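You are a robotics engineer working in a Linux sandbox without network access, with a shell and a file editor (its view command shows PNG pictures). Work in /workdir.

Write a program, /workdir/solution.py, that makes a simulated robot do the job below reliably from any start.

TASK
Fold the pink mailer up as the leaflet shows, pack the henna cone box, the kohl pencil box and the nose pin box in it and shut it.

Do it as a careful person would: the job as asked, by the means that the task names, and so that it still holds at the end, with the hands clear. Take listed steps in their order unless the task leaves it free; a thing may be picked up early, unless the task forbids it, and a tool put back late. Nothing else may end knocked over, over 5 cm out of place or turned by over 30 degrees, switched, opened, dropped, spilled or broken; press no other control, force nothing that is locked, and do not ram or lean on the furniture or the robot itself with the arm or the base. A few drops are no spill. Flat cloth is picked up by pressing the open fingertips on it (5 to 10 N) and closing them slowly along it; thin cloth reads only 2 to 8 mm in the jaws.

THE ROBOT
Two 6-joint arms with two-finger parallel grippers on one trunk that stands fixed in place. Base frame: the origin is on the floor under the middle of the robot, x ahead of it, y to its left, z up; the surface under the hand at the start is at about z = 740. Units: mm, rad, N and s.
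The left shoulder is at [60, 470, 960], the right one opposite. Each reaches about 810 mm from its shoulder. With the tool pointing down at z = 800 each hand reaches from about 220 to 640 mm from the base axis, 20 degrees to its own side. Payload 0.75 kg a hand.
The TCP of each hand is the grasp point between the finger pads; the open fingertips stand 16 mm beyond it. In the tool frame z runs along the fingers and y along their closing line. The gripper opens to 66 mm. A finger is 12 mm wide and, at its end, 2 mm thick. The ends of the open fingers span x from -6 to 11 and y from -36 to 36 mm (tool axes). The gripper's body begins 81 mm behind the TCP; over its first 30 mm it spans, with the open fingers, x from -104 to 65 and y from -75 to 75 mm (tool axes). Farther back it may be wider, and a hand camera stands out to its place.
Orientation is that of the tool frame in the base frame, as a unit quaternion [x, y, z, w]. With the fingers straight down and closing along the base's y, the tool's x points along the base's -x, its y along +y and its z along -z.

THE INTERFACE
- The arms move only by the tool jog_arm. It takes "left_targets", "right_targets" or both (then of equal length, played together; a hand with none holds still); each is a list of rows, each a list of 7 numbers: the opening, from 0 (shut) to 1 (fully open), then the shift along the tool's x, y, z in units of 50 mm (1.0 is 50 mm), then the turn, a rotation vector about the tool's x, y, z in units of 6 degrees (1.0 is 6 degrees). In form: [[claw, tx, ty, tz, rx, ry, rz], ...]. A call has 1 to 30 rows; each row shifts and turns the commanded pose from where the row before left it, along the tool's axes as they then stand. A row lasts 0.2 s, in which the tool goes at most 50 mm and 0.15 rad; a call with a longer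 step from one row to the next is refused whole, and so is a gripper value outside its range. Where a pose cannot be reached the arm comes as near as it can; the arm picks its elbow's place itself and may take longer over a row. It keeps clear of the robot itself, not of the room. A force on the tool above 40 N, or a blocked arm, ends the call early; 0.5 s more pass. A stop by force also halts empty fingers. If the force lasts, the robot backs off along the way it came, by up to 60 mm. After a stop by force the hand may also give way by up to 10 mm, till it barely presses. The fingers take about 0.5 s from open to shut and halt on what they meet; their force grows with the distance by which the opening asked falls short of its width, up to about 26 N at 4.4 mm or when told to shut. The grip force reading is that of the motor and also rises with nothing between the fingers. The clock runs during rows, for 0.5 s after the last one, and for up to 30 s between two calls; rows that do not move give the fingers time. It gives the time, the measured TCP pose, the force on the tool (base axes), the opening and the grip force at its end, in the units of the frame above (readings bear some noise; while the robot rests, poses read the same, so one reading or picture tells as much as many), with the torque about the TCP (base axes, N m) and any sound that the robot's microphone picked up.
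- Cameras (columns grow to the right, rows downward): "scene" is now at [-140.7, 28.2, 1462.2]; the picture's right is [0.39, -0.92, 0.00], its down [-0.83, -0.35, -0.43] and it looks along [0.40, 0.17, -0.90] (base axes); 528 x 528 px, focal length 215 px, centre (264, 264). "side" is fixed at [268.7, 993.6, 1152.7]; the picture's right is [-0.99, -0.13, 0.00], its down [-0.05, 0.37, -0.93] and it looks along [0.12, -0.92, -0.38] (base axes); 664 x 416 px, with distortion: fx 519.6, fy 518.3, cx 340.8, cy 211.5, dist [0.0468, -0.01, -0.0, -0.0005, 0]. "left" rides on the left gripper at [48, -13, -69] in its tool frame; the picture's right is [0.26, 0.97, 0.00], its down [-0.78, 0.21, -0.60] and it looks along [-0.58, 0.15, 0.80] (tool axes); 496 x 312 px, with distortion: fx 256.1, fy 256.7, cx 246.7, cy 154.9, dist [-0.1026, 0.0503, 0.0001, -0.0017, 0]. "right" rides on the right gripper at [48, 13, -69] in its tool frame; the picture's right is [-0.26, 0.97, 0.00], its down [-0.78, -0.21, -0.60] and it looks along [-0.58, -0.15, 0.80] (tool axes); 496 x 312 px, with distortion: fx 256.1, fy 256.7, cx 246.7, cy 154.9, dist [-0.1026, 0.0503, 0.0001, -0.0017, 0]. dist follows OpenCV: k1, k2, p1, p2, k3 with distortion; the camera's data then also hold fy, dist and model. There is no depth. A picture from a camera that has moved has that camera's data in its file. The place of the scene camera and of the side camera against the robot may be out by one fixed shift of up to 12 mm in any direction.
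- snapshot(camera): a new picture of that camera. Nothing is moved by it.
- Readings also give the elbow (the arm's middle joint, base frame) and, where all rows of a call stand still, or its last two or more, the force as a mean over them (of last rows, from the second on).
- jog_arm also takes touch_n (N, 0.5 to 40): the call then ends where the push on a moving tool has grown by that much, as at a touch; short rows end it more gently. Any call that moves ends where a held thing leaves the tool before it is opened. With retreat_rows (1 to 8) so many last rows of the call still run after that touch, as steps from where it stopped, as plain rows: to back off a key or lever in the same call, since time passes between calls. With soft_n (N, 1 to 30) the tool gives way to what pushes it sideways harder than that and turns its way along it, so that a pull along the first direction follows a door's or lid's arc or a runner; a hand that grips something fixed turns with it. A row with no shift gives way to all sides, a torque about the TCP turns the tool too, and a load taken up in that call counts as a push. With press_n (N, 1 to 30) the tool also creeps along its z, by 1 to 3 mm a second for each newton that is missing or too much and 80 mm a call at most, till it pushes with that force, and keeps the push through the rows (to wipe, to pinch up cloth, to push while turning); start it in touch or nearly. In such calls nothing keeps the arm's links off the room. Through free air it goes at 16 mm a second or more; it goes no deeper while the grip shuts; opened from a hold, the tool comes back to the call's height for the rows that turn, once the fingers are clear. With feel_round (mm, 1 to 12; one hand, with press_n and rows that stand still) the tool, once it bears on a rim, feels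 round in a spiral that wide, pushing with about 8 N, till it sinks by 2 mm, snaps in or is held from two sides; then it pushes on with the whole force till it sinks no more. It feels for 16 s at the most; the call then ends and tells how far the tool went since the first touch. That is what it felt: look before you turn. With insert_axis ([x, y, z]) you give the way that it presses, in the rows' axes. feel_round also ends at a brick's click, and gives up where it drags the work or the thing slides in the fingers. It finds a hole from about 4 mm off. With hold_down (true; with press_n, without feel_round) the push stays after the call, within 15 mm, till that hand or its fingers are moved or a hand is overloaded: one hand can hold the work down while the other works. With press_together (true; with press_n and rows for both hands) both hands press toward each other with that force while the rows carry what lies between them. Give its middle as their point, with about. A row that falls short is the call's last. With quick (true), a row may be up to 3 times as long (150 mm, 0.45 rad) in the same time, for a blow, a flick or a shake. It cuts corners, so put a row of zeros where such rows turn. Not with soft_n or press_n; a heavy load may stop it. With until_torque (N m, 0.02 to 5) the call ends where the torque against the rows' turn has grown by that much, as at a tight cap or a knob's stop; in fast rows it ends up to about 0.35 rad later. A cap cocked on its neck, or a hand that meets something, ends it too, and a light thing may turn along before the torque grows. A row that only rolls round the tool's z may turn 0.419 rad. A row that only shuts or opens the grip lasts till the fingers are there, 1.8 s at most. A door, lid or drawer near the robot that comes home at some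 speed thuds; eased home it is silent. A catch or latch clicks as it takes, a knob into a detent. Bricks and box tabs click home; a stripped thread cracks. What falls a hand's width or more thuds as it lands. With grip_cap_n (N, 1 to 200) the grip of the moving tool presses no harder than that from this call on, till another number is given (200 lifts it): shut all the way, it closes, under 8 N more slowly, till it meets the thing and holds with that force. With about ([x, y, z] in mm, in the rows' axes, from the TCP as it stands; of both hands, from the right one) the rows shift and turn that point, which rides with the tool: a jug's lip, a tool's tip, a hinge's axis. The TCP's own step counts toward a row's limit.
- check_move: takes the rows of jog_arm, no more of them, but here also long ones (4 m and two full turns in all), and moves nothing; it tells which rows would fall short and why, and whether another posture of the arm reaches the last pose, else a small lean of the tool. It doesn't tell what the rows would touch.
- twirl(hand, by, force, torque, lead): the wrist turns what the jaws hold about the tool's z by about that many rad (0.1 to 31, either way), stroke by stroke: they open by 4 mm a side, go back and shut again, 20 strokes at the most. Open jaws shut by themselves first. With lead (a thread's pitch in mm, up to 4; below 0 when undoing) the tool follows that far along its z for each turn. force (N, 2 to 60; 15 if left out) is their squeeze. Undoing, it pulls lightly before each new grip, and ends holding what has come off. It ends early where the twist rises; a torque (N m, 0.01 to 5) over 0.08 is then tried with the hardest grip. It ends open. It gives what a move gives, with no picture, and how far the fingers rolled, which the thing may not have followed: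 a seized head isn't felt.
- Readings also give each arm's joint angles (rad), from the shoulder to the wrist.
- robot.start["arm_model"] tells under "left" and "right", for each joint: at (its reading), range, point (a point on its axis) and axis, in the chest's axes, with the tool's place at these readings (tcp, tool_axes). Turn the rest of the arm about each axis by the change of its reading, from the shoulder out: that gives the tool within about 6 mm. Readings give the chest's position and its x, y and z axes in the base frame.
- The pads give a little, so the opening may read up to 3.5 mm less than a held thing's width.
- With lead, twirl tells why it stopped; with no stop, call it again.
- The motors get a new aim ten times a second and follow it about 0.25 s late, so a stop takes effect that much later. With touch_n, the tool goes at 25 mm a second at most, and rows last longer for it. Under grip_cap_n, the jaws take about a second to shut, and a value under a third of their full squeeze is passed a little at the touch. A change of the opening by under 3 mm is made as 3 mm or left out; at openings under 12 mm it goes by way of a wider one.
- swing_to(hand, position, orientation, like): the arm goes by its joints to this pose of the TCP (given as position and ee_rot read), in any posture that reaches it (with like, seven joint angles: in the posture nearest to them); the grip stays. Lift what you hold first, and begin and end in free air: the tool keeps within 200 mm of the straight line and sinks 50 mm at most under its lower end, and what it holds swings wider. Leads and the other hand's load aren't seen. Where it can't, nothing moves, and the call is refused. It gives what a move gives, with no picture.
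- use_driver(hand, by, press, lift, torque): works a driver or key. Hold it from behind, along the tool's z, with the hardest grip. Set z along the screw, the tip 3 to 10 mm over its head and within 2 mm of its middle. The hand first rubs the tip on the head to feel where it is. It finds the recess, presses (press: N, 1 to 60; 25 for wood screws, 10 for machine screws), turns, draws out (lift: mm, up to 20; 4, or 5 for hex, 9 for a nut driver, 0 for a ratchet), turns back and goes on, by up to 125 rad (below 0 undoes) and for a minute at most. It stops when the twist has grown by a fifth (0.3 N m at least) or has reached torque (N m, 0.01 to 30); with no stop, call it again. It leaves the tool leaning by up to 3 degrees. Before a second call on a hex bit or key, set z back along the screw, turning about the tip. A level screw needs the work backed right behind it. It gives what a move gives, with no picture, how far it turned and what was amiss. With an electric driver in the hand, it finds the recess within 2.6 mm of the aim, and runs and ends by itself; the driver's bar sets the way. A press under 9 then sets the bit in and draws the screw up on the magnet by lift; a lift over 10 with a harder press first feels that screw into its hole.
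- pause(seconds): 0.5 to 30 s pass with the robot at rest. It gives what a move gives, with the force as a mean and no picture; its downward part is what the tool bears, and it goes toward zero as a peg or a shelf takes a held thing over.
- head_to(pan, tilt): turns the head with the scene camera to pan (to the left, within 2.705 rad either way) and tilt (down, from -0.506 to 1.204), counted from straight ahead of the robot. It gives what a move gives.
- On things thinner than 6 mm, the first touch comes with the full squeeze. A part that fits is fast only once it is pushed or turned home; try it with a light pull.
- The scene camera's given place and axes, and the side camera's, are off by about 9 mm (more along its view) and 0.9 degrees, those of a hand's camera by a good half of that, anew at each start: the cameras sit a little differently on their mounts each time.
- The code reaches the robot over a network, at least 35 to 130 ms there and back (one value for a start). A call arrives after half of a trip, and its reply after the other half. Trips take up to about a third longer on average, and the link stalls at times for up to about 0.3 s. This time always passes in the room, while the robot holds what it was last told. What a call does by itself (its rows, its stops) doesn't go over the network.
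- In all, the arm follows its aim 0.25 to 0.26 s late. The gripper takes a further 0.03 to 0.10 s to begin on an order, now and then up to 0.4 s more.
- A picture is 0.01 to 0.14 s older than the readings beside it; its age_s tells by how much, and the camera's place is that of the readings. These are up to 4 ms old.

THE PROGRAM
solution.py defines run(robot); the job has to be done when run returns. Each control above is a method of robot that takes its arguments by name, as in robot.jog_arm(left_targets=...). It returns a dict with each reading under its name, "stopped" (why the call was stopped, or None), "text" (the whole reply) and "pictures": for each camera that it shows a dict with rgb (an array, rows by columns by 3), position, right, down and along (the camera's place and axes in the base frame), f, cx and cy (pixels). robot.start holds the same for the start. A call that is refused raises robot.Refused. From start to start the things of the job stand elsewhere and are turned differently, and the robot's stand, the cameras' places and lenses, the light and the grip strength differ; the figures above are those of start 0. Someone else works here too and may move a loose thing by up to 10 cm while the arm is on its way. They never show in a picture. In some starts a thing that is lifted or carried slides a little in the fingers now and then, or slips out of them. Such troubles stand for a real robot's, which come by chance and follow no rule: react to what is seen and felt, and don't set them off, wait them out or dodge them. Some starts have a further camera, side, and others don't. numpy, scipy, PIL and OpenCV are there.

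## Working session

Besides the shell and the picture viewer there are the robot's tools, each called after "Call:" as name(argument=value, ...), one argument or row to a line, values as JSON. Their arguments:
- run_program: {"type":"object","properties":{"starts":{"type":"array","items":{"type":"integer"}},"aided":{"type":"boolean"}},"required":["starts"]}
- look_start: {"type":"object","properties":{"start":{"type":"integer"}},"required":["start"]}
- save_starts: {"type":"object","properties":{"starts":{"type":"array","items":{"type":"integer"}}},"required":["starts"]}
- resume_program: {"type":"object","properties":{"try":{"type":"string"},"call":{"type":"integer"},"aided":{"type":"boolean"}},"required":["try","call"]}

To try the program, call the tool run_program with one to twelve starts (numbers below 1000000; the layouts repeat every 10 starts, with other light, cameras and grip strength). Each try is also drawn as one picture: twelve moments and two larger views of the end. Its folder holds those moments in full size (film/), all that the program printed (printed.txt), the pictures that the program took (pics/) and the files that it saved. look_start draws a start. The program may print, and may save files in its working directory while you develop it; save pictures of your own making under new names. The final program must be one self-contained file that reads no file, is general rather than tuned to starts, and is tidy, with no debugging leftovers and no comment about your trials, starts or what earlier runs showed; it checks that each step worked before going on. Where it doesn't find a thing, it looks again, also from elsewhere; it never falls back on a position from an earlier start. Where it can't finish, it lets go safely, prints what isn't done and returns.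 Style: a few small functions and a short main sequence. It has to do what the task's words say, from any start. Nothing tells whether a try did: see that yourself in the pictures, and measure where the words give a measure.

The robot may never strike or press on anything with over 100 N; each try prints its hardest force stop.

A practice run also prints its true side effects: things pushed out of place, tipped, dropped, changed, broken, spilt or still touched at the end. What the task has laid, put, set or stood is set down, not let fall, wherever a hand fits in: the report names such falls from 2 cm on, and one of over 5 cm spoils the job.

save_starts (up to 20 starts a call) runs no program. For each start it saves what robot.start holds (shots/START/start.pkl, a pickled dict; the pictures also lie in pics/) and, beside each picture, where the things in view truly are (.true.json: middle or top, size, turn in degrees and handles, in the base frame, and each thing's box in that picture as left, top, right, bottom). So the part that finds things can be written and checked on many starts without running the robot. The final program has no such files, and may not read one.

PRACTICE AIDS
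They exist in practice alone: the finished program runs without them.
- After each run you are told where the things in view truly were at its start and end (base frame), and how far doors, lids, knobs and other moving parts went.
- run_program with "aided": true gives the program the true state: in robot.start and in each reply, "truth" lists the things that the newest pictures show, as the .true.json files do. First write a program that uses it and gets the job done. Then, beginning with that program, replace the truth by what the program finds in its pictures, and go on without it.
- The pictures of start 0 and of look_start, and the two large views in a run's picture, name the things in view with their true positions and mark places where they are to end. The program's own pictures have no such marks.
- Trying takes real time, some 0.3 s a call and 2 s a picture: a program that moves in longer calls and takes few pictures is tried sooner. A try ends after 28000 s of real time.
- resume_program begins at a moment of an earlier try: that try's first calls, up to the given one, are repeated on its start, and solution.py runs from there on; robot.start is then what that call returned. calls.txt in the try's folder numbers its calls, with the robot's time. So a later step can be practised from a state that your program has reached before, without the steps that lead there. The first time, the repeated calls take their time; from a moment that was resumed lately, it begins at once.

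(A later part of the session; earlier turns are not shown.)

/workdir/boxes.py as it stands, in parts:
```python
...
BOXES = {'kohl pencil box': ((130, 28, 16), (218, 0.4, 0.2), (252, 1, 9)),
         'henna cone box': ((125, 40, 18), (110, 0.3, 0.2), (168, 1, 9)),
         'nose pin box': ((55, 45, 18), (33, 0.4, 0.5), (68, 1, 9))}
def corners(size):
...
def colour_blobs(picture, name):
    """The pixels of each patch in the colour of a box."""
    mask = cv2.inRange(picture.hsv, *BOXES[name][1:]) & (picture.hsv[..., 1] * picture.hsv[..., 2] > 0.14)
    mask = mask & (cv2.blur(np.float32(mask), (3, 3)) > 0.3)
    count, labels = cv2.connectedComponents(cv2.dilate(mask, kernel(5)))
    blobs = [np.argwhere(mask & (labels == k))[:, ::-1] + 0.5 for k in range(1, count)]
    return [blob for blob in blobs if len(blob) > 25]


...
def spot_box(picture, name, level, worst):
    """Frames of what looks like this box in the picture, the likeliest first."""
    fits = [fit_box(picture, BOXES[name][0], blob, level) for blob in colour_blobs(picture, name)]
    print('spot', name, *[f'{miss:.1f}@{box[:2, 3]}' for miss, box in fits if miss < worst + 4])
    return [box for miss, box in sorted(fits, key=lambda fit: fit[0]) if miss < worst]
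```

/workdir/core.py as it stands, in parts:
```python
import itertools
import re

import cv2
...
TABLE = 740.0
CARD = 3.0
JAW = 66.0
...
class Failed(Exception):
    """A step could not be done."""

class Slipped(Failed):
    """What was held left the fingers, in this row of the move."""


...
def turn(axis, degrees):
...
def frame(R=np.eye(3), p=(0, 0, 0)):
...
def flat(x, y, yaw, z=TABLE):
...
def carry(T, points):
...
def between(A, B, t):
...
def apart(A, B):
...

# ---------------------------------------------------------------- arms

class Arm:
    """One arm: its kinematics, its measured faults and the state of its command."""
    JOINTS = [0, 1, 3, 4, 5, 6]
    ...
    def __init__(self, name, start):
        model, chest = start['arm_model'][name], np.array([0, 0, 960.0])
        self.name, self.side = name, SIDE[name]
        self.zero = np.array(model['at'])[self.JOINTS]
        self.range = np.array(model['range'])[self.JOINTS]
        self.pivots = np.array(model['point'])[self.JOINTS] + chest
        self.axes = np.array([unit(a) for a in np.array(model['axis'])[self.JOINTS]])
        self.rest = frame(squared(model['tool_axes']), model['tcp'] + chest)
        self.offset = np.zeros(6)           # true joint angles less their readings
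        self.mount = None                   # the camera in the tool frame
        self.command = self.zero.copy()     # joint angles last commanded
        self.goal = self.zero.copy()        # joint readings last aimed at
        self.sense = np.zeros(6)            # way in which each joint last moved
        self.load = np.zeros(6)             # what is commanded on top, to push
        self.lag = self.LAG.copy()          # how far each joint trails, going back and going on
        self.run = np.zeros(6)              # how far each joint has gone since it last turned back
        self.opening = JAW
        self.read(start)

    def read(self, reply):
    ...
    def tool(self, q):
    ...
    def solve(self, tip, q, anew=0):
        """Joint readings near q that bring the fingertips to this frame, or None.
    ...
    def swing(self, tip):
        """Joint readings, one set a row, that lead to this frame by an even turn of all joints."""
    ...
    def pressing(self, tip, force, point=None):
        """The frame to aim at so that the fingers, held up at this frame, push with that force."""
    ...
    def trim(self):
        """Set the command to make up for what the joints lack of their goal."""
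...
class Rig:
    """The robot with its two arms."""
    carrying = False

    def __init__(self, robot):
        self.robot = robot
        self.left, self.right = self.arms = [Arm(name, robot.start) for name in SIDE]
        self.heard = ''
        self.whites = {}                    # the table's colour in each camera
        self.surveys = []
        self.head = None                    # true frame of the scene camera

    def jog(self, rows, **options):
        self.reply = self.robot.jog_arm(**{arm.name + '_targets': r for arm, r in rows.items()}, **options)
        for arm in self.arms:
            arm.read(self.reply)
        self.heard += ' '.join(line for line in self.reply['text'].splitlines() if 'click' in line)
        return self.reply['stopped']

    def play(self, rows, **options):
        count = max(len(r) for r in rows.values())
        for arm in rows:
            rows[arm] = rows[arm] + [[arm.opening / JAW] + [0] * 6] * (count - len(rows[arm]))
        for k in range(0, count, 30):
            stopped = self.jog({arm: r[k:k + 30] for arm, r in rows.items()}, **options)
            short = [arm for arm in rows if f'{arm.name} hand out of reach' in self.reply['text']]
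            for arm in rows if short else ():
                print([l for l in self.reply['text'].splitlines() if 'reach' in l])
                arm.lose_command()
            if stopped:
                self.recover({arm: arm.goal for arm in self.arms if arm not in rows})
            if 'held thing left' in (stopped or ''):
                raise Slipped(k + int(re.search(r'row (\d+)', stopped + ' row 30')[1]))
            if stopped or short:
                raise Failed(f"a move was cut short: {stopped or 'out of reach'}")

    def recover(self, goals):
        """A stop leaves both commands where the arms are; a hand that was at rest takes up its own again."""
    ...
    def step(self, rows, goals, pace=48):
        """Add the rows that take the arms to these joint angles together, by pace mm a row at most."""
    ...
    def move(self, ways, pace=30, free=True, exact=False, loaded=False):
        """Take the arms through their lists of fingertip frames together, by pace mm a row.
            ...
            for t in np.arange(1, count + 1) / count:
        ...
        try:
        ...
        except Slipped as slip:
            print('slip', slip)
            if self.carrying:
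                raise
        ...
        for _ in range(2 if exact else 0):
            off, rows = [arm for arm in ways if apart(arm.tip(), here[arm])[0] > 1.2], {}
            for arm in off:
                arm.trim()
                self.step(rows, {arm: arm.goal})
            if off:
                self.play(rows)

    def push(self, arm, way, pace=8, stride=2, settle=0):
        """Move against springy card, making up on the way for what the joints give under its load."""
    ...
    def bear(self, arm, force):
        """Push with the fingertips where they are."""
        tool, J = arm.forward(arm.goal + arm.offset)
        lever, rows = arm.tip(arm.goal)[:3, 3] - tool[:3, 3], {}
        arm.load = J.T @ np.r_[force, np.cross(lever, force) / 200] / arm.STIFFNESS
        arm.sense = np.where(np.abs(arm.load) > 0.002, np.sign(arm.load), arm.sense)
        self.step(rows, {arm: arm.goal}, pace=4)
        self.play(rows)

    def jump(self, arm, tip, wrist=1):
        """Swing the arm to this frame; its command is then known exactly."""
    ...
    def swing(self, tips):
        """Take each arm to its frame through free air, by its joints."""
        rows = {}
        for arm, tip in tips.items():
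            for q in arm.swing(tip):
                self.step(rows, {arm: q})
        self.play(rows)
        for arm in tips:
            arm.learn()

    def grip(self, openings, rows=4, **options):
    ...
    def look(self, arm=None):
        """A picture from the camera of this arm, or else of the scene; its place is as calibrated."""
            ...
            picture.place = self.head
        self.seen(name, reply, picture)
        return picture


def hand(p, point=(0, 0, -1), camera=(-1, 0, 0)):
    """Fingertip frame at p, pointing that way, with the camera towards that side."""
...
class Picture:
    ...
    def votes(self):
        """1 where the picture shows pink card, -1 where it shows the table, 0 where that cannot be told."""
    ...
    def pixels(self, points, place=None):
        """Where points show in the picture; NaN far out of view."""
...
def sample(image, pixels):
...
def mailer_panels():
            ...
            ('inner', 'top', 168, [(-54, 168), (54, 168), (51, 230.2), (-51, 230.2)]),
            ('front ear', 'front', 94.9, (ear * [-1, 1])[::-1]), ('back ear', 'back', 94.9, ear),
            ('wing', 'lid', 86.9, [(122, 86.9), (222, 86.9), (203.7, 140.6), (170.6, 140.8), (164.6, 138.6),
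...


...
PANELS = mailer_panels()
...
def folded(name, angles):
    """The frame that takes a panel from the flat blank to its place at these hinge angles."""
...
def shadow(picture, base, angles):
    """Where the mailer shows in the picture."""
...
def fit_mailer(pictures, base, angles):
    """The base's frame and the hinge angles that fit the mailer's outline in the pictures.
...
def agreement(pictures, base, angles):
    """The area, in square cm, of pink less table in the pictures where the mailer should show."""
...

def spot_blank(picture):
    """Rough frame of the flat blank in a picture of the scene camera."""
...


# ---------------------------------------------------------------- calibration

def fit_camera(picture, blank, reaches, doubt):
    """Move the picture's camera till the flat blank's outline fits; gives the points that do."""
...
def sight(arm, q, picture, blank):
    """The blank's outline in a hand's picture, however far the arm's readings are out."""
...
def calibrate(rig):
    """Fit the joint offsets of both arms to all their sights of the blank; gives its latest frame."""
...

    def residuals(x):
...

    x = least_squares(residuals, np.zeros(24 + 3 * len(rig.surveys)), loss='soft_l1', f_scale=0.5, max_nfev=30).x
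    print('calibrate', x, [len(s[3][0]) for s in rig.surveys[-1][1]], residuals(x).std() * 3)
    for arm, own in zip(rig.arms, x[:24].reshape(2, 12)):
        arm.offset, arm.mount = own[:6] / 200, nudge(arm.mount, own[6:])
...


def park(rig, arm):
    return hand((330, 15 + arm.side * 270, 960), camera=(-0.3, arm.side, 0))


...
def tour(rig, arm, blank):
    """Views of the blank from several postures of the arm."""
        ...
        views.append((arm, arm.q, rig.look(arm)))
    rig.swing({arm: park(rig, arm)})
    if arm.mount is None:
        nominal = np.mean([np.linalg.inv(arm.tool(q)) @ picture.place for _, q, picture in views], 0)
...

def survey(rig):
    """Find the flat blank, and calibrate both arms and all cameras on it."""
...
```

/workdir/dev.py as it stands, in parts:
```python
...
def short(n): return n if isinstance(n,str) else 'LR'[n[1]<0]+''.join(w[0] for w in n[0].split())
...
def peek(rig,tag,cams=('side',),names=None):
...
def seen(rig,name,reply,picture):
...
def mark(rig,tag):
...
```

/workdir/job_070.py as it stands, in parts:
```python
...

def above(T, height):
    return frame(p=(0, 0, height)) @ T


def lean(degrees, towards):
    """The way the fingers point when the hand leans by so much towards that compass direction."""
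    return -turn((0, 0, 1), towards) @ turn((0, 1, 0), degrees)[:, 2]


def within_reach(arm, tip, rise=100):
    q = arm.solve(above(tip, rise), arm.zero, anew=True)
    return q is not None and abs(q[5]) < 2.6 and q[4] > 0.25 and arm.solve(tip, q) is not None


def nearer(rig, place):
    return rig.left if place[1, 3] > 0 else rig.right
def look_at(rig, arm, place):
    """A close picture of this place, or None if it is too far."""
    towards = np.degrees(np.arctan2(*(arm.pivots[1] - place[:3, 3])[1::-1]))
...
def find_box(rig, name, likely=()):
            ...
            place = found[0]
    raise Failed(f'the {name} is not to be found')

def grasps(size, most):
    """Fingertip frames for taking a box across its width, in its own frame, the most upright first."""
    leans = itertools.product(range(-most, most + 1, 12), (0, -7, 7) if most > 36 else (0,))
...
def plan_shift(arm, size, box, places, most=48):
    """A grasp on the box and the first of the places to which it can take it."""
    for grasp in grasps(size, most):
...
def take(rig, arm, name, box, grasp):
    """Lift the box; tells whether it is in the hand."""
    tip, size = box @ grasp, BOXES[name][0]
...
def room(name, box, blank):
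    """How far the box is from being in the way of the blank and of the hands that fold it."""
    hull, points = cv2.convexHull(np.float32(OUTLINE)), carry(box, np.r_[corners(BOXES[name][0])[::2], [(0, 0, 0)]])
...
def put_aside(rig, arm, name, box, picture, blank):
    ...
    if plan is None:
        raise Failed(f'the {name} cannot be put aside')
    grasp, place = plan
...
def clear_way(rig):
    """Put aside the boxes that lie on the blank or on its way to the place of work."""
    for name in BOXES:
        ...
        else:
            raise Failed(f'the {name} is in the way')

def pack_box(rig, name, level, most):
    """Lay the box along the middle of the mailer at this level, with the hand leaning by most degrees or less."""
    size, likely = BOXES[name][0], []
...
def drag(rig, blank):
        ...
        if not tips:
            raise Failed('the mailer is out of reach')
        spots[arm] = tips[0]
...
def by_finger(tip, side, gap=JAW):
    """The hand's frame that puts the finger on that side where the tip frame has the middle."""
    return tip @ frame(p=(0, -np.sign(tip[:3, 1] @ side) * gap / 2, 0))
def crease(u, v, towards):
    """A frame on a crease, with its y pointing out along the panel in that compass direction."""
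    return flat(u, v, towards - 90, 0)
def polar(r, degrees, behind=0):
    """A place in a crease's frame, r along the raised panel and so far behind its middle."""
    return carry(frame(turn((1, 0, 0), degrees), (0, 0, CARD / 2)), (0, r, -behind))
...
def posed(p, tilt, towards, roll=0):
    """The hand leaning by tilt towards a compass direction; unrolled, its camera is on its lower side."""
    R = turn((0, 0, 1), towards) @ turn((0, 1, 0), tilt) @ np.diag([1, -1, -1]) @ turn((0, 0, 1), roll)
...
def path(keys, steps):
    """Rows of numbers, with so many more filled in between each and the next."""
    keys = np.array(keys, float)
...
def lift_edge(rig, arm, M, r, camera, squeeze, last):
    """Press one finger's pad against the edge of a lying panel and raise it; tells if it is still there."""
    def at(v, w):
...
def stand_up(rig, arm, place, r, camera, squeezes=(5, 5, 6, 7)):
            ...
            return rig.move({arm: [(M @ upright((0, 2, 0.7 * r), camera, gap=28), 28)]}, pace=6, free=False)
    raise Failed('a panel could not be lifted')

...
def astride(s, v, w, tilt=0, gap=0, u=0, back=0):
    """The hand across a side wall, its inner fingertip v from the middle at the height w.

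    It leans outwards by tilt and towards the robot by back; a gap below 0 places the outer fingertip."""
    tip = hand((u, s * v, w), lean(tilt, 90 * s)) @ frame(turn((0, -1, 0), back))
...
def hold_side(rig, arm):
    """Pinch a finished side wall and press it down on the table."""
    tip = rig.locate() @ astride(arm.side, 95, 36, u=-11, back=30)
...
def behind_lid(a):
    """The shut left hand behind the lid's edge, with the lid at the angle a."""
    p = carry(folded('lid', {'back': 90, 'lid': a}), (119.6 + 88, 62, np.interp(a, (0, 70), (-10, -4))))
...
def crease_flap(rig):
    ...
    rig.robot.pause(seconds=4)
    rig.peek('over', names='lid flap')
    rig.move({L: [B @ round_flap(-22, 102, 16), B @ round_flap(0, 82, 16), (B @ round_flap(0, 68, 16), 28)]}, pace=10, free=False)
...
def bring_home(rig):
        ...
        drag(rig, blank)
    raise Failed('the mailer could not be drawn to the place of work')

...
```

```bash
cd /workdir && python3 - <<'EOF'
import re
s=open('core.py').read()
# exceptions
s=s.replace('''class Slipped(Failed):
    """What was held left the fingers, in this row of the move."""''','''class Stopped(Failed):
    """A move was cut short."""


class Slipped(Stopped):
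    """What was held left the fingers, in this row of the move."""''')
s=s.replace('''    """The robot with its two arms."""
    carrying = False
''','''    """The robot with its two arms, and what it knows of the things."""
''')
s=s.replace('''        self.heard = ''
        self.whites = {}                    # the table's colour in each camera
        self.surveys = []
        self.head = None                    # true frame of the scene camera
''','''        self.clicked = self.carrying = False
        self.whites = {}                    # the table's colour in each camera
        self.surveys = []                   # frames of the blank, each with the hands' sights of it
        self.head = None                    # true frame of the scene camera
        self.base = HOME                    # frame of the mailer's base
        self.angles = {}                    # its hinge angles, as expected
        self.fitted = {}                    # and as last seen
        self.pictures = []                  # in these pictures
        self.places = {}                    # for each box, where it was left and which arm was there
''')
s=s.replace('''        self.heard += ' '.join(line for line in self.reply['text'].splitlines() if 'click' in line)
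''','''        self.clicked |= 'click' in self.reply['text']
''')
s=s.replace('''                print([l for l in self.reply['text'].splitlines() if 'reach' in l])
''','')
s=s.replace('''raise Failed(f"a move was cut short: {stopped or 'out of reach'}")''','''raise Stopped(f"a move was cut short: {stopped or 'out of reach'}")''')
s=s.replace('''            print('slip', slip)
''','''            print('slip', slip)  # dbg
''')
s=s.replace('''            off, rows = [arm for arm in ways if apart(arm.tip(), here[arm])[0] > 1.2], {}
            for arm in off:
                arm.trim()
                self.step(rows, {arm: arm.goal})
            if off:
                self.play(rows)
''','''            off = [arm for arm in ways if apart(arm.tip(), here[arm])[0] > 1.2]
            for arm in off:
                arm.trim()
            if off:
                self.settle({arm: arm.goal for arm in off})

    def settle(self, goals, pace=48):
        """Command the arms anew to joint angles close by."""
        rows = {}
        self.step(rows, goals, pace)
        try:
            self.play(rows)
        except Slipped:
            if self.carrying:
                raise
            self.settle(goals, pace)
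''')
s=s.replace('''        lever, rows = arm.tip(arm.goal)[:3, 3] - tool[:3, 3], {}
''','''        lever = arm.tip(arm.goal)[:3, 3] - tool[:3, 3]
''')
s=s.replace('''        self.step(rows, {arm: arm.goal}, pace=4)
        self.play(rows)
''','''        self.settle({arm: arm.goal}, pace=4)
''')
s=s.replace('''        for arm, tip in tips.items():
            for q in arm.swing(tip):
                self.step(rows, {arm: q})
        self.play(rows)
''','''        for arm, way in {arm: arm.swing(tip) for arm, tip in tips.items()}.items():
            arm.load = np.zeros(6)
            for q in way:
                self.step(rows, {arm: q})
        self.play(rows)
''')
s=s.replace("        self.seen(name, reply, picture)\n","        self.seen(name, reply, picture)  # dbg\n")
s=s.replace("residuals(x).std() * 3)\n","residuals(x).std() * 3)  # dbg\n")
s=s.replace('''        self.opening = JAW
        self.read(start)''','''        self.opening = JAW
        self.pinned = None                  # where the fingertips hold the mailer down
        self.read(start)''')
s=s.replace('''

# ---------------------------------------------------------------- arms
''','''

def above(T, height):
    return frame(p=(0, 0, height)) @ T


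def near(A, B, length):
    return apart(A, B)[0] < length and apart(A, B)[1] < length / 170


HOME = flat(370, 15, 0)                 # where the mailer is worked on


# ---------------------------------------------------------------- arms
''')
a=s.index('def spot_blank');b=s.index('# ---------------------------------------------------------------- calibration')
s=s[:a]+'''def spot_mailer(picture, base, angles, yaws):
    """How well the mailer matches a picture of the scene at best, and where; it is turned from base by one of the yaws."""
    def grid(xs, ys):
        return np.stack(np.meshgrid(xs, ys, [TABLE + CARD], indexing='ij'), -1)[:, :, 0]
    places, tries = grid(range(100, 800, 4), range(-620, 680, 4)), []
    around = picture.pixels(grid(*(base[:2, 3:] + np.arange(-320, 321, 4))))
    view = np.nan_to_num(sample(picture.votes(), picture.pixels(places)))
    for yaw in yaws:
        turned = base @ flat(0, 0, yaw, 0)
        shape = np.nan_to_num(sample(shadow(picture, turned, angles), around))
        score = cv2.filter2D(view, -1, shape, borderType=cv2.BORDER_CONSTANT) / shape.sum()
        tries.append((score.max(), frame(turned[:3, :3], places.reshape(-1, 3)[score.argmax()] - (0, 0, CARD))))
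    return max(tries, key=lambda found: found[0])


def locate(rig):
    """Look for the mailer with all cameras; gives the frame of its base."""
    rig.pictures = pictures = [rig.look(arm) for arm in (None, *rig.arms)]
    elsewhere = spot_mailer(pictures[0], rig.base, rig.angles, range(-36, 37, 4))[1]
    here, there = (fit_mailer(pictures, base, rig.angles) for base in (rig.base, elsewhere))
    rig.base, rig.fitted = there if agreement(pictures, *there) > agreement(pictures, *here) + 8 else here
    return rig.base


def measure(rig, hinge):
    """The angle of a hinge in the last pictures, however far it is from the expected one."""
    def score(angle):
        return agreement(rig.pictures, rig.base, {**rig.fitted, hinge: angle}) - 0.08 * abs(angle - rig.fitted[hinge])
    angles = rig.fitted[hinge] + np.arange(-120, 121, 10)
    best = max(angles[(angles > min(rig.fitted[hinge] - 1, -70 if hinge == 'lid' else -25)) & (angles < 160)], key=score)
    if best != rig.fitted[hinge]:
        rig.angles[hinge] = best
        rig.base, rig.fitted = fit_mailer(rig.pictures, rig.base, rig.angles)
    return rig.fitted[hinge]


'''+s[b:]
a=s.index('def survey(rig)');
s=s[:a]+'''def spot_blank(rig):
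    """Rough frame of the flat blank, and the picture of the scene that shows it."""
    for aside in (0, 200, 0):
        rig.swing({arm: frame(p=(0, aside * arm.side, 0)) @ parked(arm) for arm in rig.arms})
        picture = rig.look()
        match, blank = spot_mailer(picture, HOME, {}, range(-180, 180, 3))
        if match > 0.45:
            return blank, picture
    raise Failed('the mailer is not to be seen')


def survey(rig):
    """Find the flat blank, and calibrate both arms and all cameras on it."""
    blank = spot_blank(rig)[0]
    for _ in range(4):
        before, views = blank, [view for arm in rig.arms for view in tour(rig, arm, blank)]
        blank, picture = spot_blank(rig)
        if near(before, blank, 10):
            break
    else:
        raise Failed('the mailer does not lie still')
    rig.surveys.append((blank, [sight(*view, blank) for view in views]))
    rig.base = calibrate(rig)
    fit_camera(picture, rig.base, (8, 4, 3, 3), np.array([9, 9, 9, 3, 3, 3]))
    rig.head = picture.place


def get_ready(rig):
    for arm in rig.arms:
        rig.jump(arm, parked(arm))
    rig.robot.head_to(pan=0.0, tilt=1.0)
    survey(rig)
'''
s=s.replace('''def park(rig, arm):
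    return hand((330, 15 + arm.side * 270, 960), camera=(-0.3, arm.side, 0))
''','''def parked(arm):
    return hand((330, 15 + arm.side * 270, 960), camera=(-0.3, arm.side, 0))


def park(rig, *arms):
    rig.swing({arm: parked(arm) for arm in arms or rig.arms})
''')
s=s.replace("    rig.swing({arm: park(rig, arm)})\n","    park(rig, arm)\n")
open('core.py','w').write(s)

s=open('boxes.py').read()
s=s.replace('''    mask = cv2.inRange(picture.hsv, *BOXES[name][1:]) & (picture.hsv[..., 1] * picture.hsv[..., 2] > 0.14)
''','''    _, least, most = BOXES[name]
    mask = cv2.inRange(picture.hsv, least, most) & (picture.hsv[..., 1] * picture.hsv[..., 2] > 0.14)
''')
s=s.replace('''    blobs = [np.argwhere(mask & (labels == k))[:, ::-1] + 0.5 for k in range(1, count)]
    return [blob for blob in blobs if len(blob) > 25]
''','''    hue = (picture.hsv[..., 0] - least[0]) / (most[0] - least[0])
    blobs = [np.argwhere(mask & (labels == k)) for k in range(1, count)]
    return [blob[:, ::-1] + 0.5 for blob in blobs if len(blob) > 25 and 0.2 < np.median(hue[tuple(blob.T)]) < 0.8]
''')
s=s.replace("if miss < worst + 4])\n","if miss < worst + 4 and abs(box[1, 3]) < 640])  # dbg\n")
s=s.replace('''    """Frames of what looks like this box in the picture, the likeliest first."""''','''    """What looks like this box in the picture, as its outline's miss and its frame, the likeliest first."""''')
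s=s.replace('''    return [box for miss, box in sorted(fits, key=lambda fit: fit[0]) if miss < worst]''','''    return sorted((fit for fit in fits if fit[0] < worst and apart(fit[1], HOME)[0] < 680), key=lambda fit: fit[0])''')
open('boxes.py','w').write(s)
EOF
cat > job.py <<'EOF'
from boxes import *


def lean(degrees, towards):
    """The way the fingers point when the hand leans by so much towards that compass direction."""
    return -turn((0, 0, 1), towards) @ turn((0, 1, 0), degrees)[:, 2]


def posed(p, tilt, towards, roll=0):
    """The hand leaning by tilt towards a compass direction; unrolled, its camera is on its lower side."""
    R = turn((0, 0, 1), towards) @ turn((0, 1, 0), tilt) @ np.diag([1, -1, -1]) @ turn((0, 0, 1), roll)
    return frame(R, p)


def within_reach(arm, tip, rise=100):
    q = arm.solve(above(tip, rise), arm.zero, anew=True)
    return q is not None and abs(q[5]) < 2.6 and q[4] > 0.25 and arm.solve(tip, q) is not None


def look_at(rig, arm, place):
    """A close picture of this place, or None if it is too far."""
    towards = np.degrees(np.arctan2(*(arm.pivots[1] - place[:3, 3])[1::-1]))
    for tilt in (0, 10, -10, 20, -20, -30, -40):
        tip = posed(place[:3, 3], tilt, towards) @ frame(p=(50, 0, -170))
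        if within_reach(arm, tip, 0):
            rig.grip({arm: JAW}, rows=1, grip_cap_n=200)
            park(rig, rig.other(arm))
            rig.swing({arm: tip})
            return rig.look(arm)


def guesses(rig, name):
    """Places where the box may be, each with an arm to look there: where it was left, then where it shows."""
    if name in rig.places:
        yield rig.places[name]
    for x, y in ((0, 0), (-30, 220), (110, -110)):
        rig.swing({arm: frame(p=(x, y * arm.side, 0)) @ parked(arm) for arm in rig.arms})
        found = [fit for arm in (None, *rig.arms) for fit in spot_box(rig.look(arm), name, TABLE, 30)]
        for _, place in sorted(found, key=lambda fit: fit[0]):
            yield rig.left if place[1, 3] > 0 else rig.right, place


def find_box(rig, name):
    """The arm that is over the box, and the box's frame."""
    for arm, place in guesses(rig, name):
        for _ in range(3):
            picture = look_at(rig, arm, place)
            found = spot_box(picture, name, place[2, 3], 5.5) if picture else []
            if not found:
                break
            before, place = place, found[0][1]
            if apart(before, place)[0] < 30:
                rig.places[name] = arm, place
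                rig.box(name, place)  # dbg
                return arm, place
    raise Failed(f'the {name} is not to be found')


def grasps(size, most):
    """Fingertip frames for taking a box across its width, in its own frame, the most upright first."""
    leans = itertools.product(range(-most, most + 1, 12), (0, -7, 7) if most > 36 else (0,))
    for along, across in sorted(leans, key=lambda t: abs(t[0]) + 4 * abs(t[1])):
        for yaw in (0, 180) + (90, 270) * (most > 36 and size[0] < JAW - 8):
            R = turn((0, 0, 1), yaw) @ turn((1, 0, 0), across) @ turn((0, 1, 0), along) @ hand((0, 0, 0))[:3, :3]
            yield frame(R, (4 * R[0, 2], 4 * R[1, 2], 4.5 + abs(along) / 16 + abs(across) / 3))


def plan_shift(arm, size, box, places, most=48):
    """A grasp on the box and the first of the places to which it can take it."""
    for grasp in grasps(size, most):
        for place in places if within_reach(arm, box @ grasp) else ():
            if within_reach(arm, place @ grasp):
                return grasp, place


def take(rig, arm, name, box, grasp):
    """Lift the box; tells whether it is in the hand."""
    tip, size = box @ grasp, BOXES[name][0]
    rig.swing({arm: above(tip, 100)})
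    rig.move({arm: [above(tip, 28)]}, pace=20, exact=True)
    if any(apart(box, now)[0] < 9 for _, now in spot_box(rig.look(arm), name, box[2, 3], 5.5)):
        rig.grip({arm: min(JAW, abs(grasp[:3, 1]) @ size + 24)}, rows=2)
        rig.move({arm: [tip]}, pace=6)
        rig.grip({arm: 0}, rows=3, grip_cap_n=7)
        rig.carrying = arm.gap > 10
        print('grip', arm.gap, grasp[:3, 2])  # dbg
    rig.move({arm: [above(tip, 100)]}, pace=15)
    rig.carrying = rig.carrying and arm.gap > 10
    return rig.carrying


def set_down(rig, arm, tip):
    if arm.gap < 10:
        raise Stopped('the box has slipped from the fingers')
    rig.move({arm: [above(tip, 10)]}, pace=10, exact=True)
    rig.move({arm: [tip]}, pace=4, free=False)
    rig.carrying = False
    rig.grip({arm: min(JAW, arm.gap + 9)}, rows=3, grip_cap_n=200)
    rig.move({arm: [above(tip, 100)]}, pace=12)


def withdraw(rig, arm):
    """After a move that was cut short: lower what the hand holds till it touches, let go and rise."""
    if rig.carrying and arm.gap > arm.opening + 10:
        down = arm.tip()[2, :3] * (TABLE - arm.tip()[2, 3]) / 30
        rig.jog({arm: [[0, *down / 50, 0, 0, 0]] * 30}, touch_n=8)
        rig.recover({})
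    rig.carrying = False
    rig.grip({arm: min(JAW, arm.gap + 12)}, rows=3, grip_cap_n=200)
    arm.goal = arm.q.copy()
    rig.move({arm: [above(arm.tip(), max(10, TABLE + 120 - arm.tip()[2, 3]))]}, pace=10, free=False)


@contextlib.contextmanager
def guarded(rig, arm):
    """Take a move that is cut short as a try that has failed."""
    try:
        yield
    except Stopped:
        print('STOP', traceback.format_exc(limit=4).replace('\n', ' ')[-420:])  # dbg
        withdraw(rig, arm)


def room(name, box, blank):
    """How far the box is from being in the way of the blank and of the hands that fold it."""
    hull = cv2.convexHull(np.float32(np.vstack([panel[3] for panel in PANELS.values()])))
    points = carry(box, np.r_[corners(BOXES[name][0])[::2], [(0, 0, 0)]])
    gaps = [-cv2.pointPolygonTest(hull, p[:2], True) - 25 * t for t in np.linspace(0, 1, 5)
            for p in carry(np.linalg.inv(between(blank, HOME, t)), points)]
    return min(*gaps, abs(box[1, 3] - HOME[1, 3]) - 240)


def free_places(rig, arm, name, box):
    """Places on bare table and out of the mailer's way, on the arm's side; the nearest to the box first."""
    size, picture, found = BOXES[name][0], rig.pictures[0], []
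    area = np.array(list(itertools.product(np.linspace(-0.5, 0.5, 15), np.linspace(-0.5, 0.5, 9), [0]))) * np.add(size, 50)
    bare = np.float32((picture.hsv[..., 1] < 0.25) & (picture.hsv[..., 2] > 0.5))
    places = [flat(x, y * arm.side, yaw) for x in range(270, 560, 15) for y in range(265, 540, 15) for yaw in (0, 90)]
    for place in sorted(places, key=lambda place: apart(place, box)[0]):
        if np.all(sample(bare, picture.pixels(carry(place, area))) > 0.5) and room(name, place, rig.base) > 30:
            found += [place, place @ flat(0, 0, 180, 0)]
    return found[:60]


def put_aside(rig, arm, name, box):
    plan = plan_shift(arm, BOXES[name][0], box, free_places(rig, arm, name, box))
    if plan is None:
        raise Failed(f'the {name} cannot be put aside')
    grasp, place = plan
    if take(rig, arm, name, box, grasp):
        rig.swing({arm: above(place @ grasp, 100)})
        rig.places[name] = arm, place
        set_down(rig, arm, place @ grasp)


def clear_way(rig):
    """Put aside the boxes that lie on the blank or on its way to the place of work."""
    for name in BOXES:
        for _ in range(6):
            park(rig)
            blank = locate(rig)
            arm, box = find_box(rig, name)
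            if room(name, box, blank) > 12:
                break
            with guarded(rig, arm):
                put_aside(rig, arm, name, box)
        else:
            raise Failed(f'the {name} is in the way')


def put_in(rig, arm, name, box, grasp, inside):
    if take(rig, arm, name, box, grasp):
        over = above(inside @ grasp, 100 - inside[2, 3])
        rig.swing({arm: rig.base @ frame(p=(-25, 235 * arm.side, 0)) @ over})
        rig.move({arm: [rig.base @ frame(p=(-10, 0, 0)) @ over]}, pace=20)
        rig.places[name] = arm, locate(rig) @ inside
        rig.move({arm: [above(rig.base @ over, -25)]}, pace=10, exact=True)
        set_down(rig, arm, rig.base @ inside @ grasp)


def pack_box(rig, name, level, most):
    """Lay the box along the middle of the mailer at this level, with the hand leaning by most degrees or less."""
    size = BOXES[name][0]
    for _ in range(8):
        park(rig)
        mailer = locate(rig)
        arm, box = find_box(rig, name)
        if np.all(np.abs(carry(np.linalg.inv(mailer) @ box, corners(size))[:, :2]) < (46, 80)):
            return
        plan = plan_shift(arm, size, box, [mailer @ flat(0, 0, yaw, level) for yaw in (90, 270)], most)
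        with guarded(rig, arm):
            if plan is None:
                put_aside(rig, arm, name, box)
            else:
                put_in(rig, arm, name, box, plan[0], np.linalg.inv(mailer) @ plan[1])
    raise Failed(f'the {name} is not in the mailer')


def pack(rig):
    level = CARD
    for name, most in zip(BOXES, (12, 24, 36)):
        pack_box(rig, name, level, most)
        level += BOXES[name][0][2]
    park(rig)


# ---------------------------------------------------------------- holding the mailer

def approach(rig, arm, spot, height):
    """Bring the hand over this spot of the mailer, wherever that lies by then; gives the spot's frame."""
    for _ in range(4):
        before = rig.base
        rig.swing({arm: above(before @ spot, height)})
        if near(before, locate(rig), 12):
            return rig.base @ spot
    raise Failed('the mailer does not lie still')


def slide(rig, spots, force):
    """Take the mailer to the place of work under fingertips that press on these spots."""
    rig.move({arm: [arm.pressing(between(rig.base, HOME, t) @ spot, (0, 0, -force)) for t in np.linspace(0, 1, 10)]
              for arm, spot in spots.items()}, pace=8, free=False)
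    for _ in range(2):
        lack = {arm: (HOME @ spot - arm.tip())[:3, 3] * (1, 1, 0) for arm, spot in spots.items()}
        rig.move({arm: [frame(p=lack[arm]) @ arm.tip(arm.goal)] for arm in spots}, pace=4, free=False)
    rig.base = HOME


def drag_spot(arm, blank):
    for tilt, u in itertools.product((15, 30, 42), (30, 83, -30, 185)):
        spot = posed((u, 122 * arm.side, 6), tilt, 100 * arm.side)
        if (blank @ spot)[0, 3] > 295 and within_reach(arm, blank @ spot, 60):
            return spot
    raise Failed('the mailer is out of reach')


def drag(rig, blank):
    """Slide the flat blank to the place of work with both hands."""
    spots = {arm: drag_spot(arm, blank) for arm in rig.arms}
    rig.grip({arm: JAW for arm in spots}, rows=1)
    rig.swing({arm: above(blank @ spot, 60) for arm, spot in spots.items()})
    rig.move({arm: [above(blank @ spot, 6)] for arm, spot in spots.items()}, exact=True)
    if near(blank, locate(rig), 15):
        rig.move({arm: [arm.pressing(rig.base @ spot, (0, 0, -10))] for arm, spot in spots.items()}, pace=3, free=False)
        slide(rig, spots, 10)
        blank = HOME
    for height, pace in ((12, 5), (60, 30)):
        rig.move({arm: [above(blank @ spot, height)] for arm, spot in spots.items()}, pace, free=False)


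def lay_out(rig):
    """Clear the blank, draw it to the place of work and calibrate there once more."""
    for _ in range(6):
        if not (rig.places and all(room(name, box, rig.base) > 0 for name, (_, box) in rig.places.items())):
            clear_way(rig)
        elif not near(rig.base, HOME, 9):
            drag(rig, rig.base)
        elif len(rig.surveys) == 1:
            survey(rig)
        else:
            return
        park(rig)
        locate(rig)
    raise Failed('the mailer could not be drawn to the place of work')


def pin(rig, arm, spot, force=24, height=110):
    """Hold the mailer down with the open fingertips on this spot."""
    rig.grip({arm: JAW}, rows=1, grip_cap_n=200)
    for _ in range(4):
        arm.pinned = tip = approach(rig, arm, spot, height)
        rig.move({arm: [above(tip, 10)]}, exact=True)
        rig.move({arm: [above(tip, 4), arm.pressing(above(tip, 4), (0, 0, -force))]}, pace=3, free=False)
        if near(tip, locate(rig) @ spot, 15):
            if near(rig.base, HOME, 30):
                return
            slide(rig, {arm: above(spot, 4)}, 12)
            arm.pinned = HOME @ spot
        unpin(rig, arm)
    raise Failed('the mailer cannot be held down')


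def unpin(rig, arm, height=110):
    rig.move({arm: [above(arm.pinned, 14)]}, pace=5, free=False)
    rig.move({arm: [above(arm.pinned, height)]})


def astride(s, v, w, tilt=0, gap=0, u=0, back=0):
    """The hand across a side wall, its inner fingertip v from the middle at the height w.

    It leans outwards by tilt and towards the robot by back; a gap below 0 places the outer fingertip."""
    tip = hand((u, s * v, w), lean(tilt, 90 * s)) @ frame(turn((0, -1, 0), back))
    return tip @ frame(p=(0, s * gap / 2, 0))


def hold_side(rig, arm):
    """Pinch a finished side wall and press it down on the table."""
    rig.grip({arm: 34}, rows=1, grip_cap_n=200)
    tip = approach(rig, arm, astride(arm.side, 95, 36, u=-11, back=30), 70)
    rig.move({arm: [above(tip, 40), tip]}, pace=12)
    rig.grip({arm: 0}, rows=3)
    if arm.gap < 4:
        raise Failed('a side wall is not between the fingers')
    rig.bear(arm, (0, 0, -14))


def let_go(rig, arm, height=70):
    rig.bear(arm, (0, 0, 0))
    rig.grip({arm: 30}, rows=3, grip_cap_n=200)
    rig.move({arm: [above(arm.tip(), height)]}, pace=10)


# ---------------------------------------------------------------- front wall and ears

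def stands(rig, wanted, slack=20):
    """Look whether the hinges stand at about the wanted angles."""
    rig.angles.update(wanted)
    locate(rig)
    return all([abs(measure(rig, hinge) - angle) < slack for hinge, angle in wanted.items()])


def achieve(rig, step, arm, wanted, slack=20):
    """Do the step with this arm, again if need be, till the hinges stand at about the wanted angles."""
    for _ in range(3):
        with guarded(rig, arm):
            step(rig, arm)
        if stands(rig, wanted, slack):
            return
    raise Failed(f"the {arm.name} hand could not {step.__name__.replace('_', ' ')}")


def set_crease(rig):
    """Card springs back less after it has been held bent for a while."""
    rig.robot.pause(seconds=4)
    rig.peek('over')  # dbg


def by_finger(tip, side, gap=JAW):
    """The hand's frame that puts the finger on that side where the tip frame has the middle."""
    return tip @ frame(p=(0, -np.sign(tip[:3, 1] @ side) * gap / 2, 0))


def crease(u, v, towards):
    """A frame on a crease, with its y pointing out along the panel in that compass direction."""
    return flat(u, v, towards - 90, 0)


def polar(r, degrees, behind=0):
    """A place in a crease's frame, r along the raised panel and so far behind its middle."""
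    return carry(frame(turn((1, 0, 0), degrees), (0, 0, CARD / 2)), (0, r, -behind))


def upright(p, camera, tilt=5.5, gap=JAW):
    """The hand astride a crease, leaning outwards by tilt, with its outer fingertip at p."""
    return by_finger(hand(p, lean(tilt, 90), (camera, 0, 0)), (0, 1, 0), gap)


def path(keys, steps):
    """Rows of numbers, with so many more filled in between each and the next."""
    keys = np.array(keys, float)
    return [a + (b - a) * k / steps for a, b in zip(keys, keys[1:]) for k in range(steps)] + [keys[-1]]


def lift_edge(rig, arm, M, r, camera, squeeze, last):
    """Press one finger's pad against the edge of a lying panel and raise it; tells if it is still there."""
    def at(v, w):
        return M @ upright((0, v, w), camera)
    rig.grip({arm: JAW}, rows=2, grip_cap_n=200)
    rig.swing({arm: at(r + 3, 75)})
    rig.move({arm: [at(r + 3, 9)]})
    for w in range(1, -9, -1):
        rig.move({arm: [at(r + 3, w)]}, pace=2, free=False)
        if arm.force[2] > 4.5:
            break
    rig.grip({arm: 0}, rows=3, grip_cap_n=squeeze)
    rig.move({arm: [at(r + 3, 2)]}, pace=1.5, free=False)
    gaps = [arm.gap]  # dbg
    for a in range(9, last + 1, 9):
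        way = [at(*polar(r, a + k)[1:] + (16 - 2 * squeeze, 0.5)) for k in (-6, -3, 0)]
        rig.move({arm: way}, pace=1.5 + a / 30, free=False)
        gaps.append(arm.gap)  # dbg
        if arm.gap < 6:
            break
    rig.grip({arm: 0}, rows=3)
    print('lift', w, *[round(g) for g in gaps], arm.gap)  # dbg
    return arm.gap > 0.5


def stand_up(rig, arm, place, r, camera, held, squeeze=5):
    """Stand up the flat panel at this crease of the blank; it stays between the fingers, at the angles in held.

    A first, short lift leaves the panel's edge clear of the table, which gives the finger a sure hold."""
    lift_edge(rig, arm, rig.base @ place, r, camera, squeeze, 27)
    rig.angles.update({hinge: min(angle, 16) for hinge, angle in held.items()})
    for squeeze in (min(squeeze, 6), 7, 6, 8, 5, 7):
        M = locate(rig) @ place
        if lift_edge(rig, arm, M, r, camera, squeeze, 54):
            rig.move({arm: [(M @ upright((0, 2, 0.7 * r), camera, gap=28), 28)]}, pace=6, free=False)
            rig.angles.update(held)
            return locate(rig) @ place
    raise Failed('a panel could not be lifted')


def fold_over(rig, arm, M, r, camera, last, tilt=5.5):
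    """Push the panel that stands between the fingers over to the last angle, and let it spring back."""
    def at(a, r=r):
        return M @ upright(polar(r, a, 2), camera, np.interp(a, (90, 145), (5.5, tilt)), 28)
    way = [at(a) for a in (*range(90, last - 5, 15), last)]
    rig.push(arm, way, settle=1)
    set_crease(rig)
    rig.move({arm: way[-2::-1] + [at(70), at(60, r + 35), above(at(60, r + 35), 30)]}, pace=12, free=False)


def fold_front(rig, arm):
    M = stand_up(rig, arm, crease(-56.5, 20, 180), 63.1, -1, {'front': 80, ('front ear', 1): -3, ('front ear', -1): -3}, 7)
    fold_over(rig, arm, M, 43, -1, 146)


def fold_front_ear(rig, arm):
    s = arm.side

    def behind(a):
        p = carry(folded(('front ear', s), {'front': 84, ('front ear', s): a}), (-70.5, s * 136.9, -0.5))
        return rig.base @ posed(p, 45, np.interp(a, (-10, 70), (100, 70)) * s, -90 * s)
    start = frame(p=(-8, 0, 0)) @ behind(-35)
    rig.grip({arm: 0}, rows=1)
    rig.swing({arm: above(start, 100)})
    rig.move({arm: [start, behind(-35)]})
    rig.move({arm: [behind(a) for a in range(-15, 80, 15)]}, pace=10, free=False)
    rig.push(arm, [behind(a) for a in (90, 105, 120, 130, 136, 140)])
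    set_crease(rig)
    rig.move({arm: [behind(a) for a in (120, 100, 80, 60)] + [above(behind(50), 90)]}, pace=12, free=False)


def fold_back_ear(rig, arm):
    s = arm.side
    M = stand_up(rig, arm, crease(84, 94.9 * s, 90 * s), 52.8, -s, {('back ear', s): 84})
    fold_over(rig, arm, M, 40, -s, 154, 20)


def fold_front_and_ears(rig):
    pin(rig, rig.right, posed((50, -30, 3), 40, -80, 180), 26, 90)
    achieve(rig, fold_front, rig.left, {'front': 80})
    unpin(rig, rig.right, 20)
    for arm in rig.arms:
        s, other = arm.side, rig.other(arm)
        pin(rig, other, posed((50, -45 * s, 3), 25, -60 * s, 180))
        achieve(rig, fold_front_ear, arm, {('front ear', s): 84}, 60)
        achieve(rig, fold_back_ear, arm, {('back ear', s): 87})
        park(rig, arm)
        unpin(rig, other)
    park(rig)


# ---------------------------------------------------------------- back wall and side walls

def straighten_front(rig, arm):
    def at(a):
        return rig.base @ posed(carry(folded('front', {'front': a}), (-104.5, 60, -1)), 25, 180)
    rig.grip({arm: 0}, rows=1)
    rig.swing({arm: above(at(60), 80)})
    rig.move({arm: [at(60)]})
    rig.push(arm, [at(a) for a in (75, 85, 93)], pace=5, settle=1)
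    set_crease(rig)
    rig.move({arm: [at(65), above(at(60), 80)]}, pace=8, free=False)


def crease_side(rig, arm):
    """Lift a side wall by its free end, and bend it inwards at all its creases."""
    s = arm.side

    def at(outer, inner, tilt, x=42):
        angles = {('outer', s): outer, ('top', s): inner / 2, ('inner', s): inner / 2}
        _, v, w = carry(folded(('inner', s), angles), (0, s * (168 + x), -1))
        return rig.base @ astride(s, s * v, w, tilt, -28)
    stand_up(rig, arm, crease(0, 164.5 * s, 90 * s), 65.7, -s, {('outer', s): 5, ('top', s): 18, ('inner', s): 68})
    held = [rig.base @ astride(s, 98.3 + 66 * np.cos(a), 30 + 66 * np.sin(a)) for a in np.radians(range(0, 91, 15))]
    rig.move({arm: held[:1]}, pace=5, free=False)
    rig.grip({arm: 0}, rows=3, grip_cap_n=12)
    rig.push(arm, held[1:], pace=6)
    rig.move({arm: [(at(90, 5, 3, 28), 28)]}, pace=4, free=False)
    rig.push(arm, [at(90, *k) for k in ((20, 10, 32), (40, 20, 37), (60, 30), (82, 40), (105, 30), (125, 20))], pace=6)
    set_crease(rig)
    rig.move({arm: [at(85, 110, 25), at(70, 95, 30), at(55, 80, 30), at(45, 70, 30)]}, pace=8, free=False)
    rig.move({arm: [above(arm.tip(arm.goal), 50)]})
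    rig.angles['top', s] = 7


def take_back_ear(rig):
    """Grip the right back ear, as a handle for the back wall; gives the hand's frame for each angle of that wall."""
    arm = rig.right
    for _ in range(3):
        def at(a, base=rig.base):
            p = carry(folded('back', {'back': a}), (101, -94.9, 34))
            return base @ posed(p, np.interp(a, (66, 100), (3, 43)), 180, 180)
        rig.grip({arm: 40}, rows=1, grip_cap_n=200)
        rig.swing({arm: above(at(0), 70)})
        rig.move({arm: [at(0)]}, pace=15)
        rig.grip({arm: 0}, rows=3, grip_cap_n=12)
        if arm.gap > 0.5:
            return at
        let_go(rig, arm)
        locate(rig)
    raise Failed('the back ear is not between the fingers')


def raise_back(rig):
    """Raise the back wall by its ear; the right hand keeps it up and holds the mailer down."""
    left, right = rig.arms
    pin(rig, left, posed((6, 25, 3), 15, 180, 180), height=120)
    at = take_back_ear(rig)
    rig.push(right, [at(a) for a in (10, 20, 30, 40, 50, 60, 66, 66)], pace=6, stride=3)
    rig.grip({right: 0}, rows=3, grip_cap_n=200)
    rig.move({right: [right.pressing(at(66), (0, 0, -14))]}, pace=3, free=False)
    unpin(rig, left, 75)
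    rig.move({left: [frame(p=(0, 25, 140)) @ left.pinned]})
    park(rig, left)
    for angles in ((75, 83), (92,), (100,)):
        rig.move({right: [right.pressing(at(a), (0, 0, -14)) for a in angles]}, pace=5, free=False)
    rig.angles['lid'] = -1
    if not stands(rig, {'back': 88}):
        raise Failed('the back wall is not up')


def close_side(rig, arm):
    """Roll a side wall in over the ears, and keep it pinched."""
    s, rig.clicked = arm.side, False
    keys = path([(147, 84, 212, 10), (111, 93, 176, 10), (70, 88, 132, 18), (58, 77, 104, 25), (57, 68, 100, 18),
                 (59, 52, 100, 8), (65, 39, 100, 2), (75, 33, 100, 0), (89, 31, 100, 0)], 2)

    def at(inner, w, outer, tilt):
        gap = min(JAW, (outer - inner) / np.cos(np.radians(tilt)))
        return rig.base @ astride(s, inner, w, tilt, gap, -11, 30), gap
    for _ in range(3):
        with guarded(rig, arm):
            rig.grip({arm: JAW}, rows=1, grip_cap_n=200)
            rig.swing({arm: above(at(*keys[0])[0], 45)})
            rig.move({arm: [at(*keys[0])]})
            rig.push(arm, [at(*key) for key in keys[1:]], pace=5, stride=1)
            rig.grip({arm: 0})
            rig.peek('closed')  # dbg
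            if not 5 < arm.gap < 18:
                raise Stopped('the side wall is caught')
            return rig.angles.update({('outer', s): 90, ('top', s): 55, ('inner', s): 123,
                                      ('front ear', s): 90, ('back ear', s): 90})
        locate(rig)
    raise Failed(f'the {arm.name} side wall does not close')


def bend_lid_back(rig, arm):
    """Crease the lid backwards, out of the hands' way."""
    def at(a):
        p = carry(folded('lid', {'back': 90, 'lid': -a}), (211.6, -45, CARD + 2))
        return rig.base @ posed(p, np.interp(a, (0, 80), (44, 25)), np.interp(a, (0, 80), (-165, -135)))
    rig.grip({arm: 0}, rows=1)
    rig.swing({arm: frame(p=(-15, 0, 0)) @ at(-12)})
    rig.move({arm: [at(a) for a in range(-10, 101, 10)]}, pace=12, free=False)
    set_crease(rig)
    rig.move({arm: [at(a) for a in range(90, 29, -10)]}, pace=15, free=False)


def press_top(rig, arm):
    """Press on the top of the side wall that the other hand pinches, with the shut fingers laid across it."""
    other, s = rig.other(arm), -arm.side

    def at(v, w):
        return rig.base @ posed((15, s * v, w), 65, -90 * s, -90 * s)
    rig.grip({arm: 0}, rows=1, grip_cap_n=200)
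    rig.swing({arm: at(20, 150)})
    rig.move({arm: [at(60, 84), at(101, 80)]}, pace=10, exact=True)
    rig.move({arm: [at(101, 68)]}, pace=3, free=False)
    rig.grip({other: 0}, rows=2, grip_cap_n=10)
    rig.bear(other, (0, 0, -18))
    with contextlib.suppress(Stopped):
        for force in (20, 28, 34, 39, 43, 47, 50, 53, 56):
            rig.bear(arm, (0, 0, -force))
            if arm.force[2] > (31 if rig.clicked else 35):
                break
    rig.peek(f'press{force} {rig.clicked}')  # dbg
    rig.move({arm: [at(101, 80)]}, pace=3, free=False)
    rig.move({arm: [at(20, 150)]})
    rig.grip({other: 0}, rows=2, grip_cap_n=200)


def latch_side(rig, arm):
    """Have the other hand press the side wall that this one pinches, till its tabs click into the base."""
    for _ in range(3):
        press_top(rig, rig.other(arm))
        rig.angles.update({('top', arm.side): 87, ('inner', arm.side): 93, 'front': 88})
        locate(rig)
        if rig.clicked:
            return
    raise Failed(f'the tabs of the {arm.name} side wall do not click')


def fold_walls(rig):
    left, right = rig.arms
    pin(rig, right, posed((40, -40, 3), 25, -60, 180))
    achieve(rig, crease_side, left, {('outer', 1): 48, ('inner', 1): 65}, 30)
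    achieve(rig, straighten_front, left, {'front': 84})
    park(rig, left)
    unpin(rig, right)
    park(rig)
    rig.mark('prep')  # dbg
    raise_back(rig)
    close_side(rig, left)
    let_go(rig, right)
    locate(rig)
    achieve(rig, bend_lid_back, right, {'lid': -51})
    latch_side(rig, left)
    rig.mark('left')  # dbg
    achieve(rig, crease_side, right, {('outer', -1): 46, ('inner', -1): 61}, 30)
    close_side(rig, right)
    let_go(rig, left)
    locate(rig)
    latch_side(rig, right)
    let_go(rig, right)
    park(rig)
    if not stands(rig, {('outer', 1): 90, ('outer', -1): 90, 'back': 90, 'front': 90}):
        raise Failed('the walls have sprung open')


# ---------------------------------------------------------------- the lid

def fold_wing(rig, arm):
    """Turn a wing of the lid up between loose fingers, then squeeze it over from the side."""
    s = arm.side
    lid = locate(rig) @ folded('lid', {'back': 90, 'lid': rig.fitted['lid'] + rig.fitted['back'] - 90})

    def around(a, r=14):
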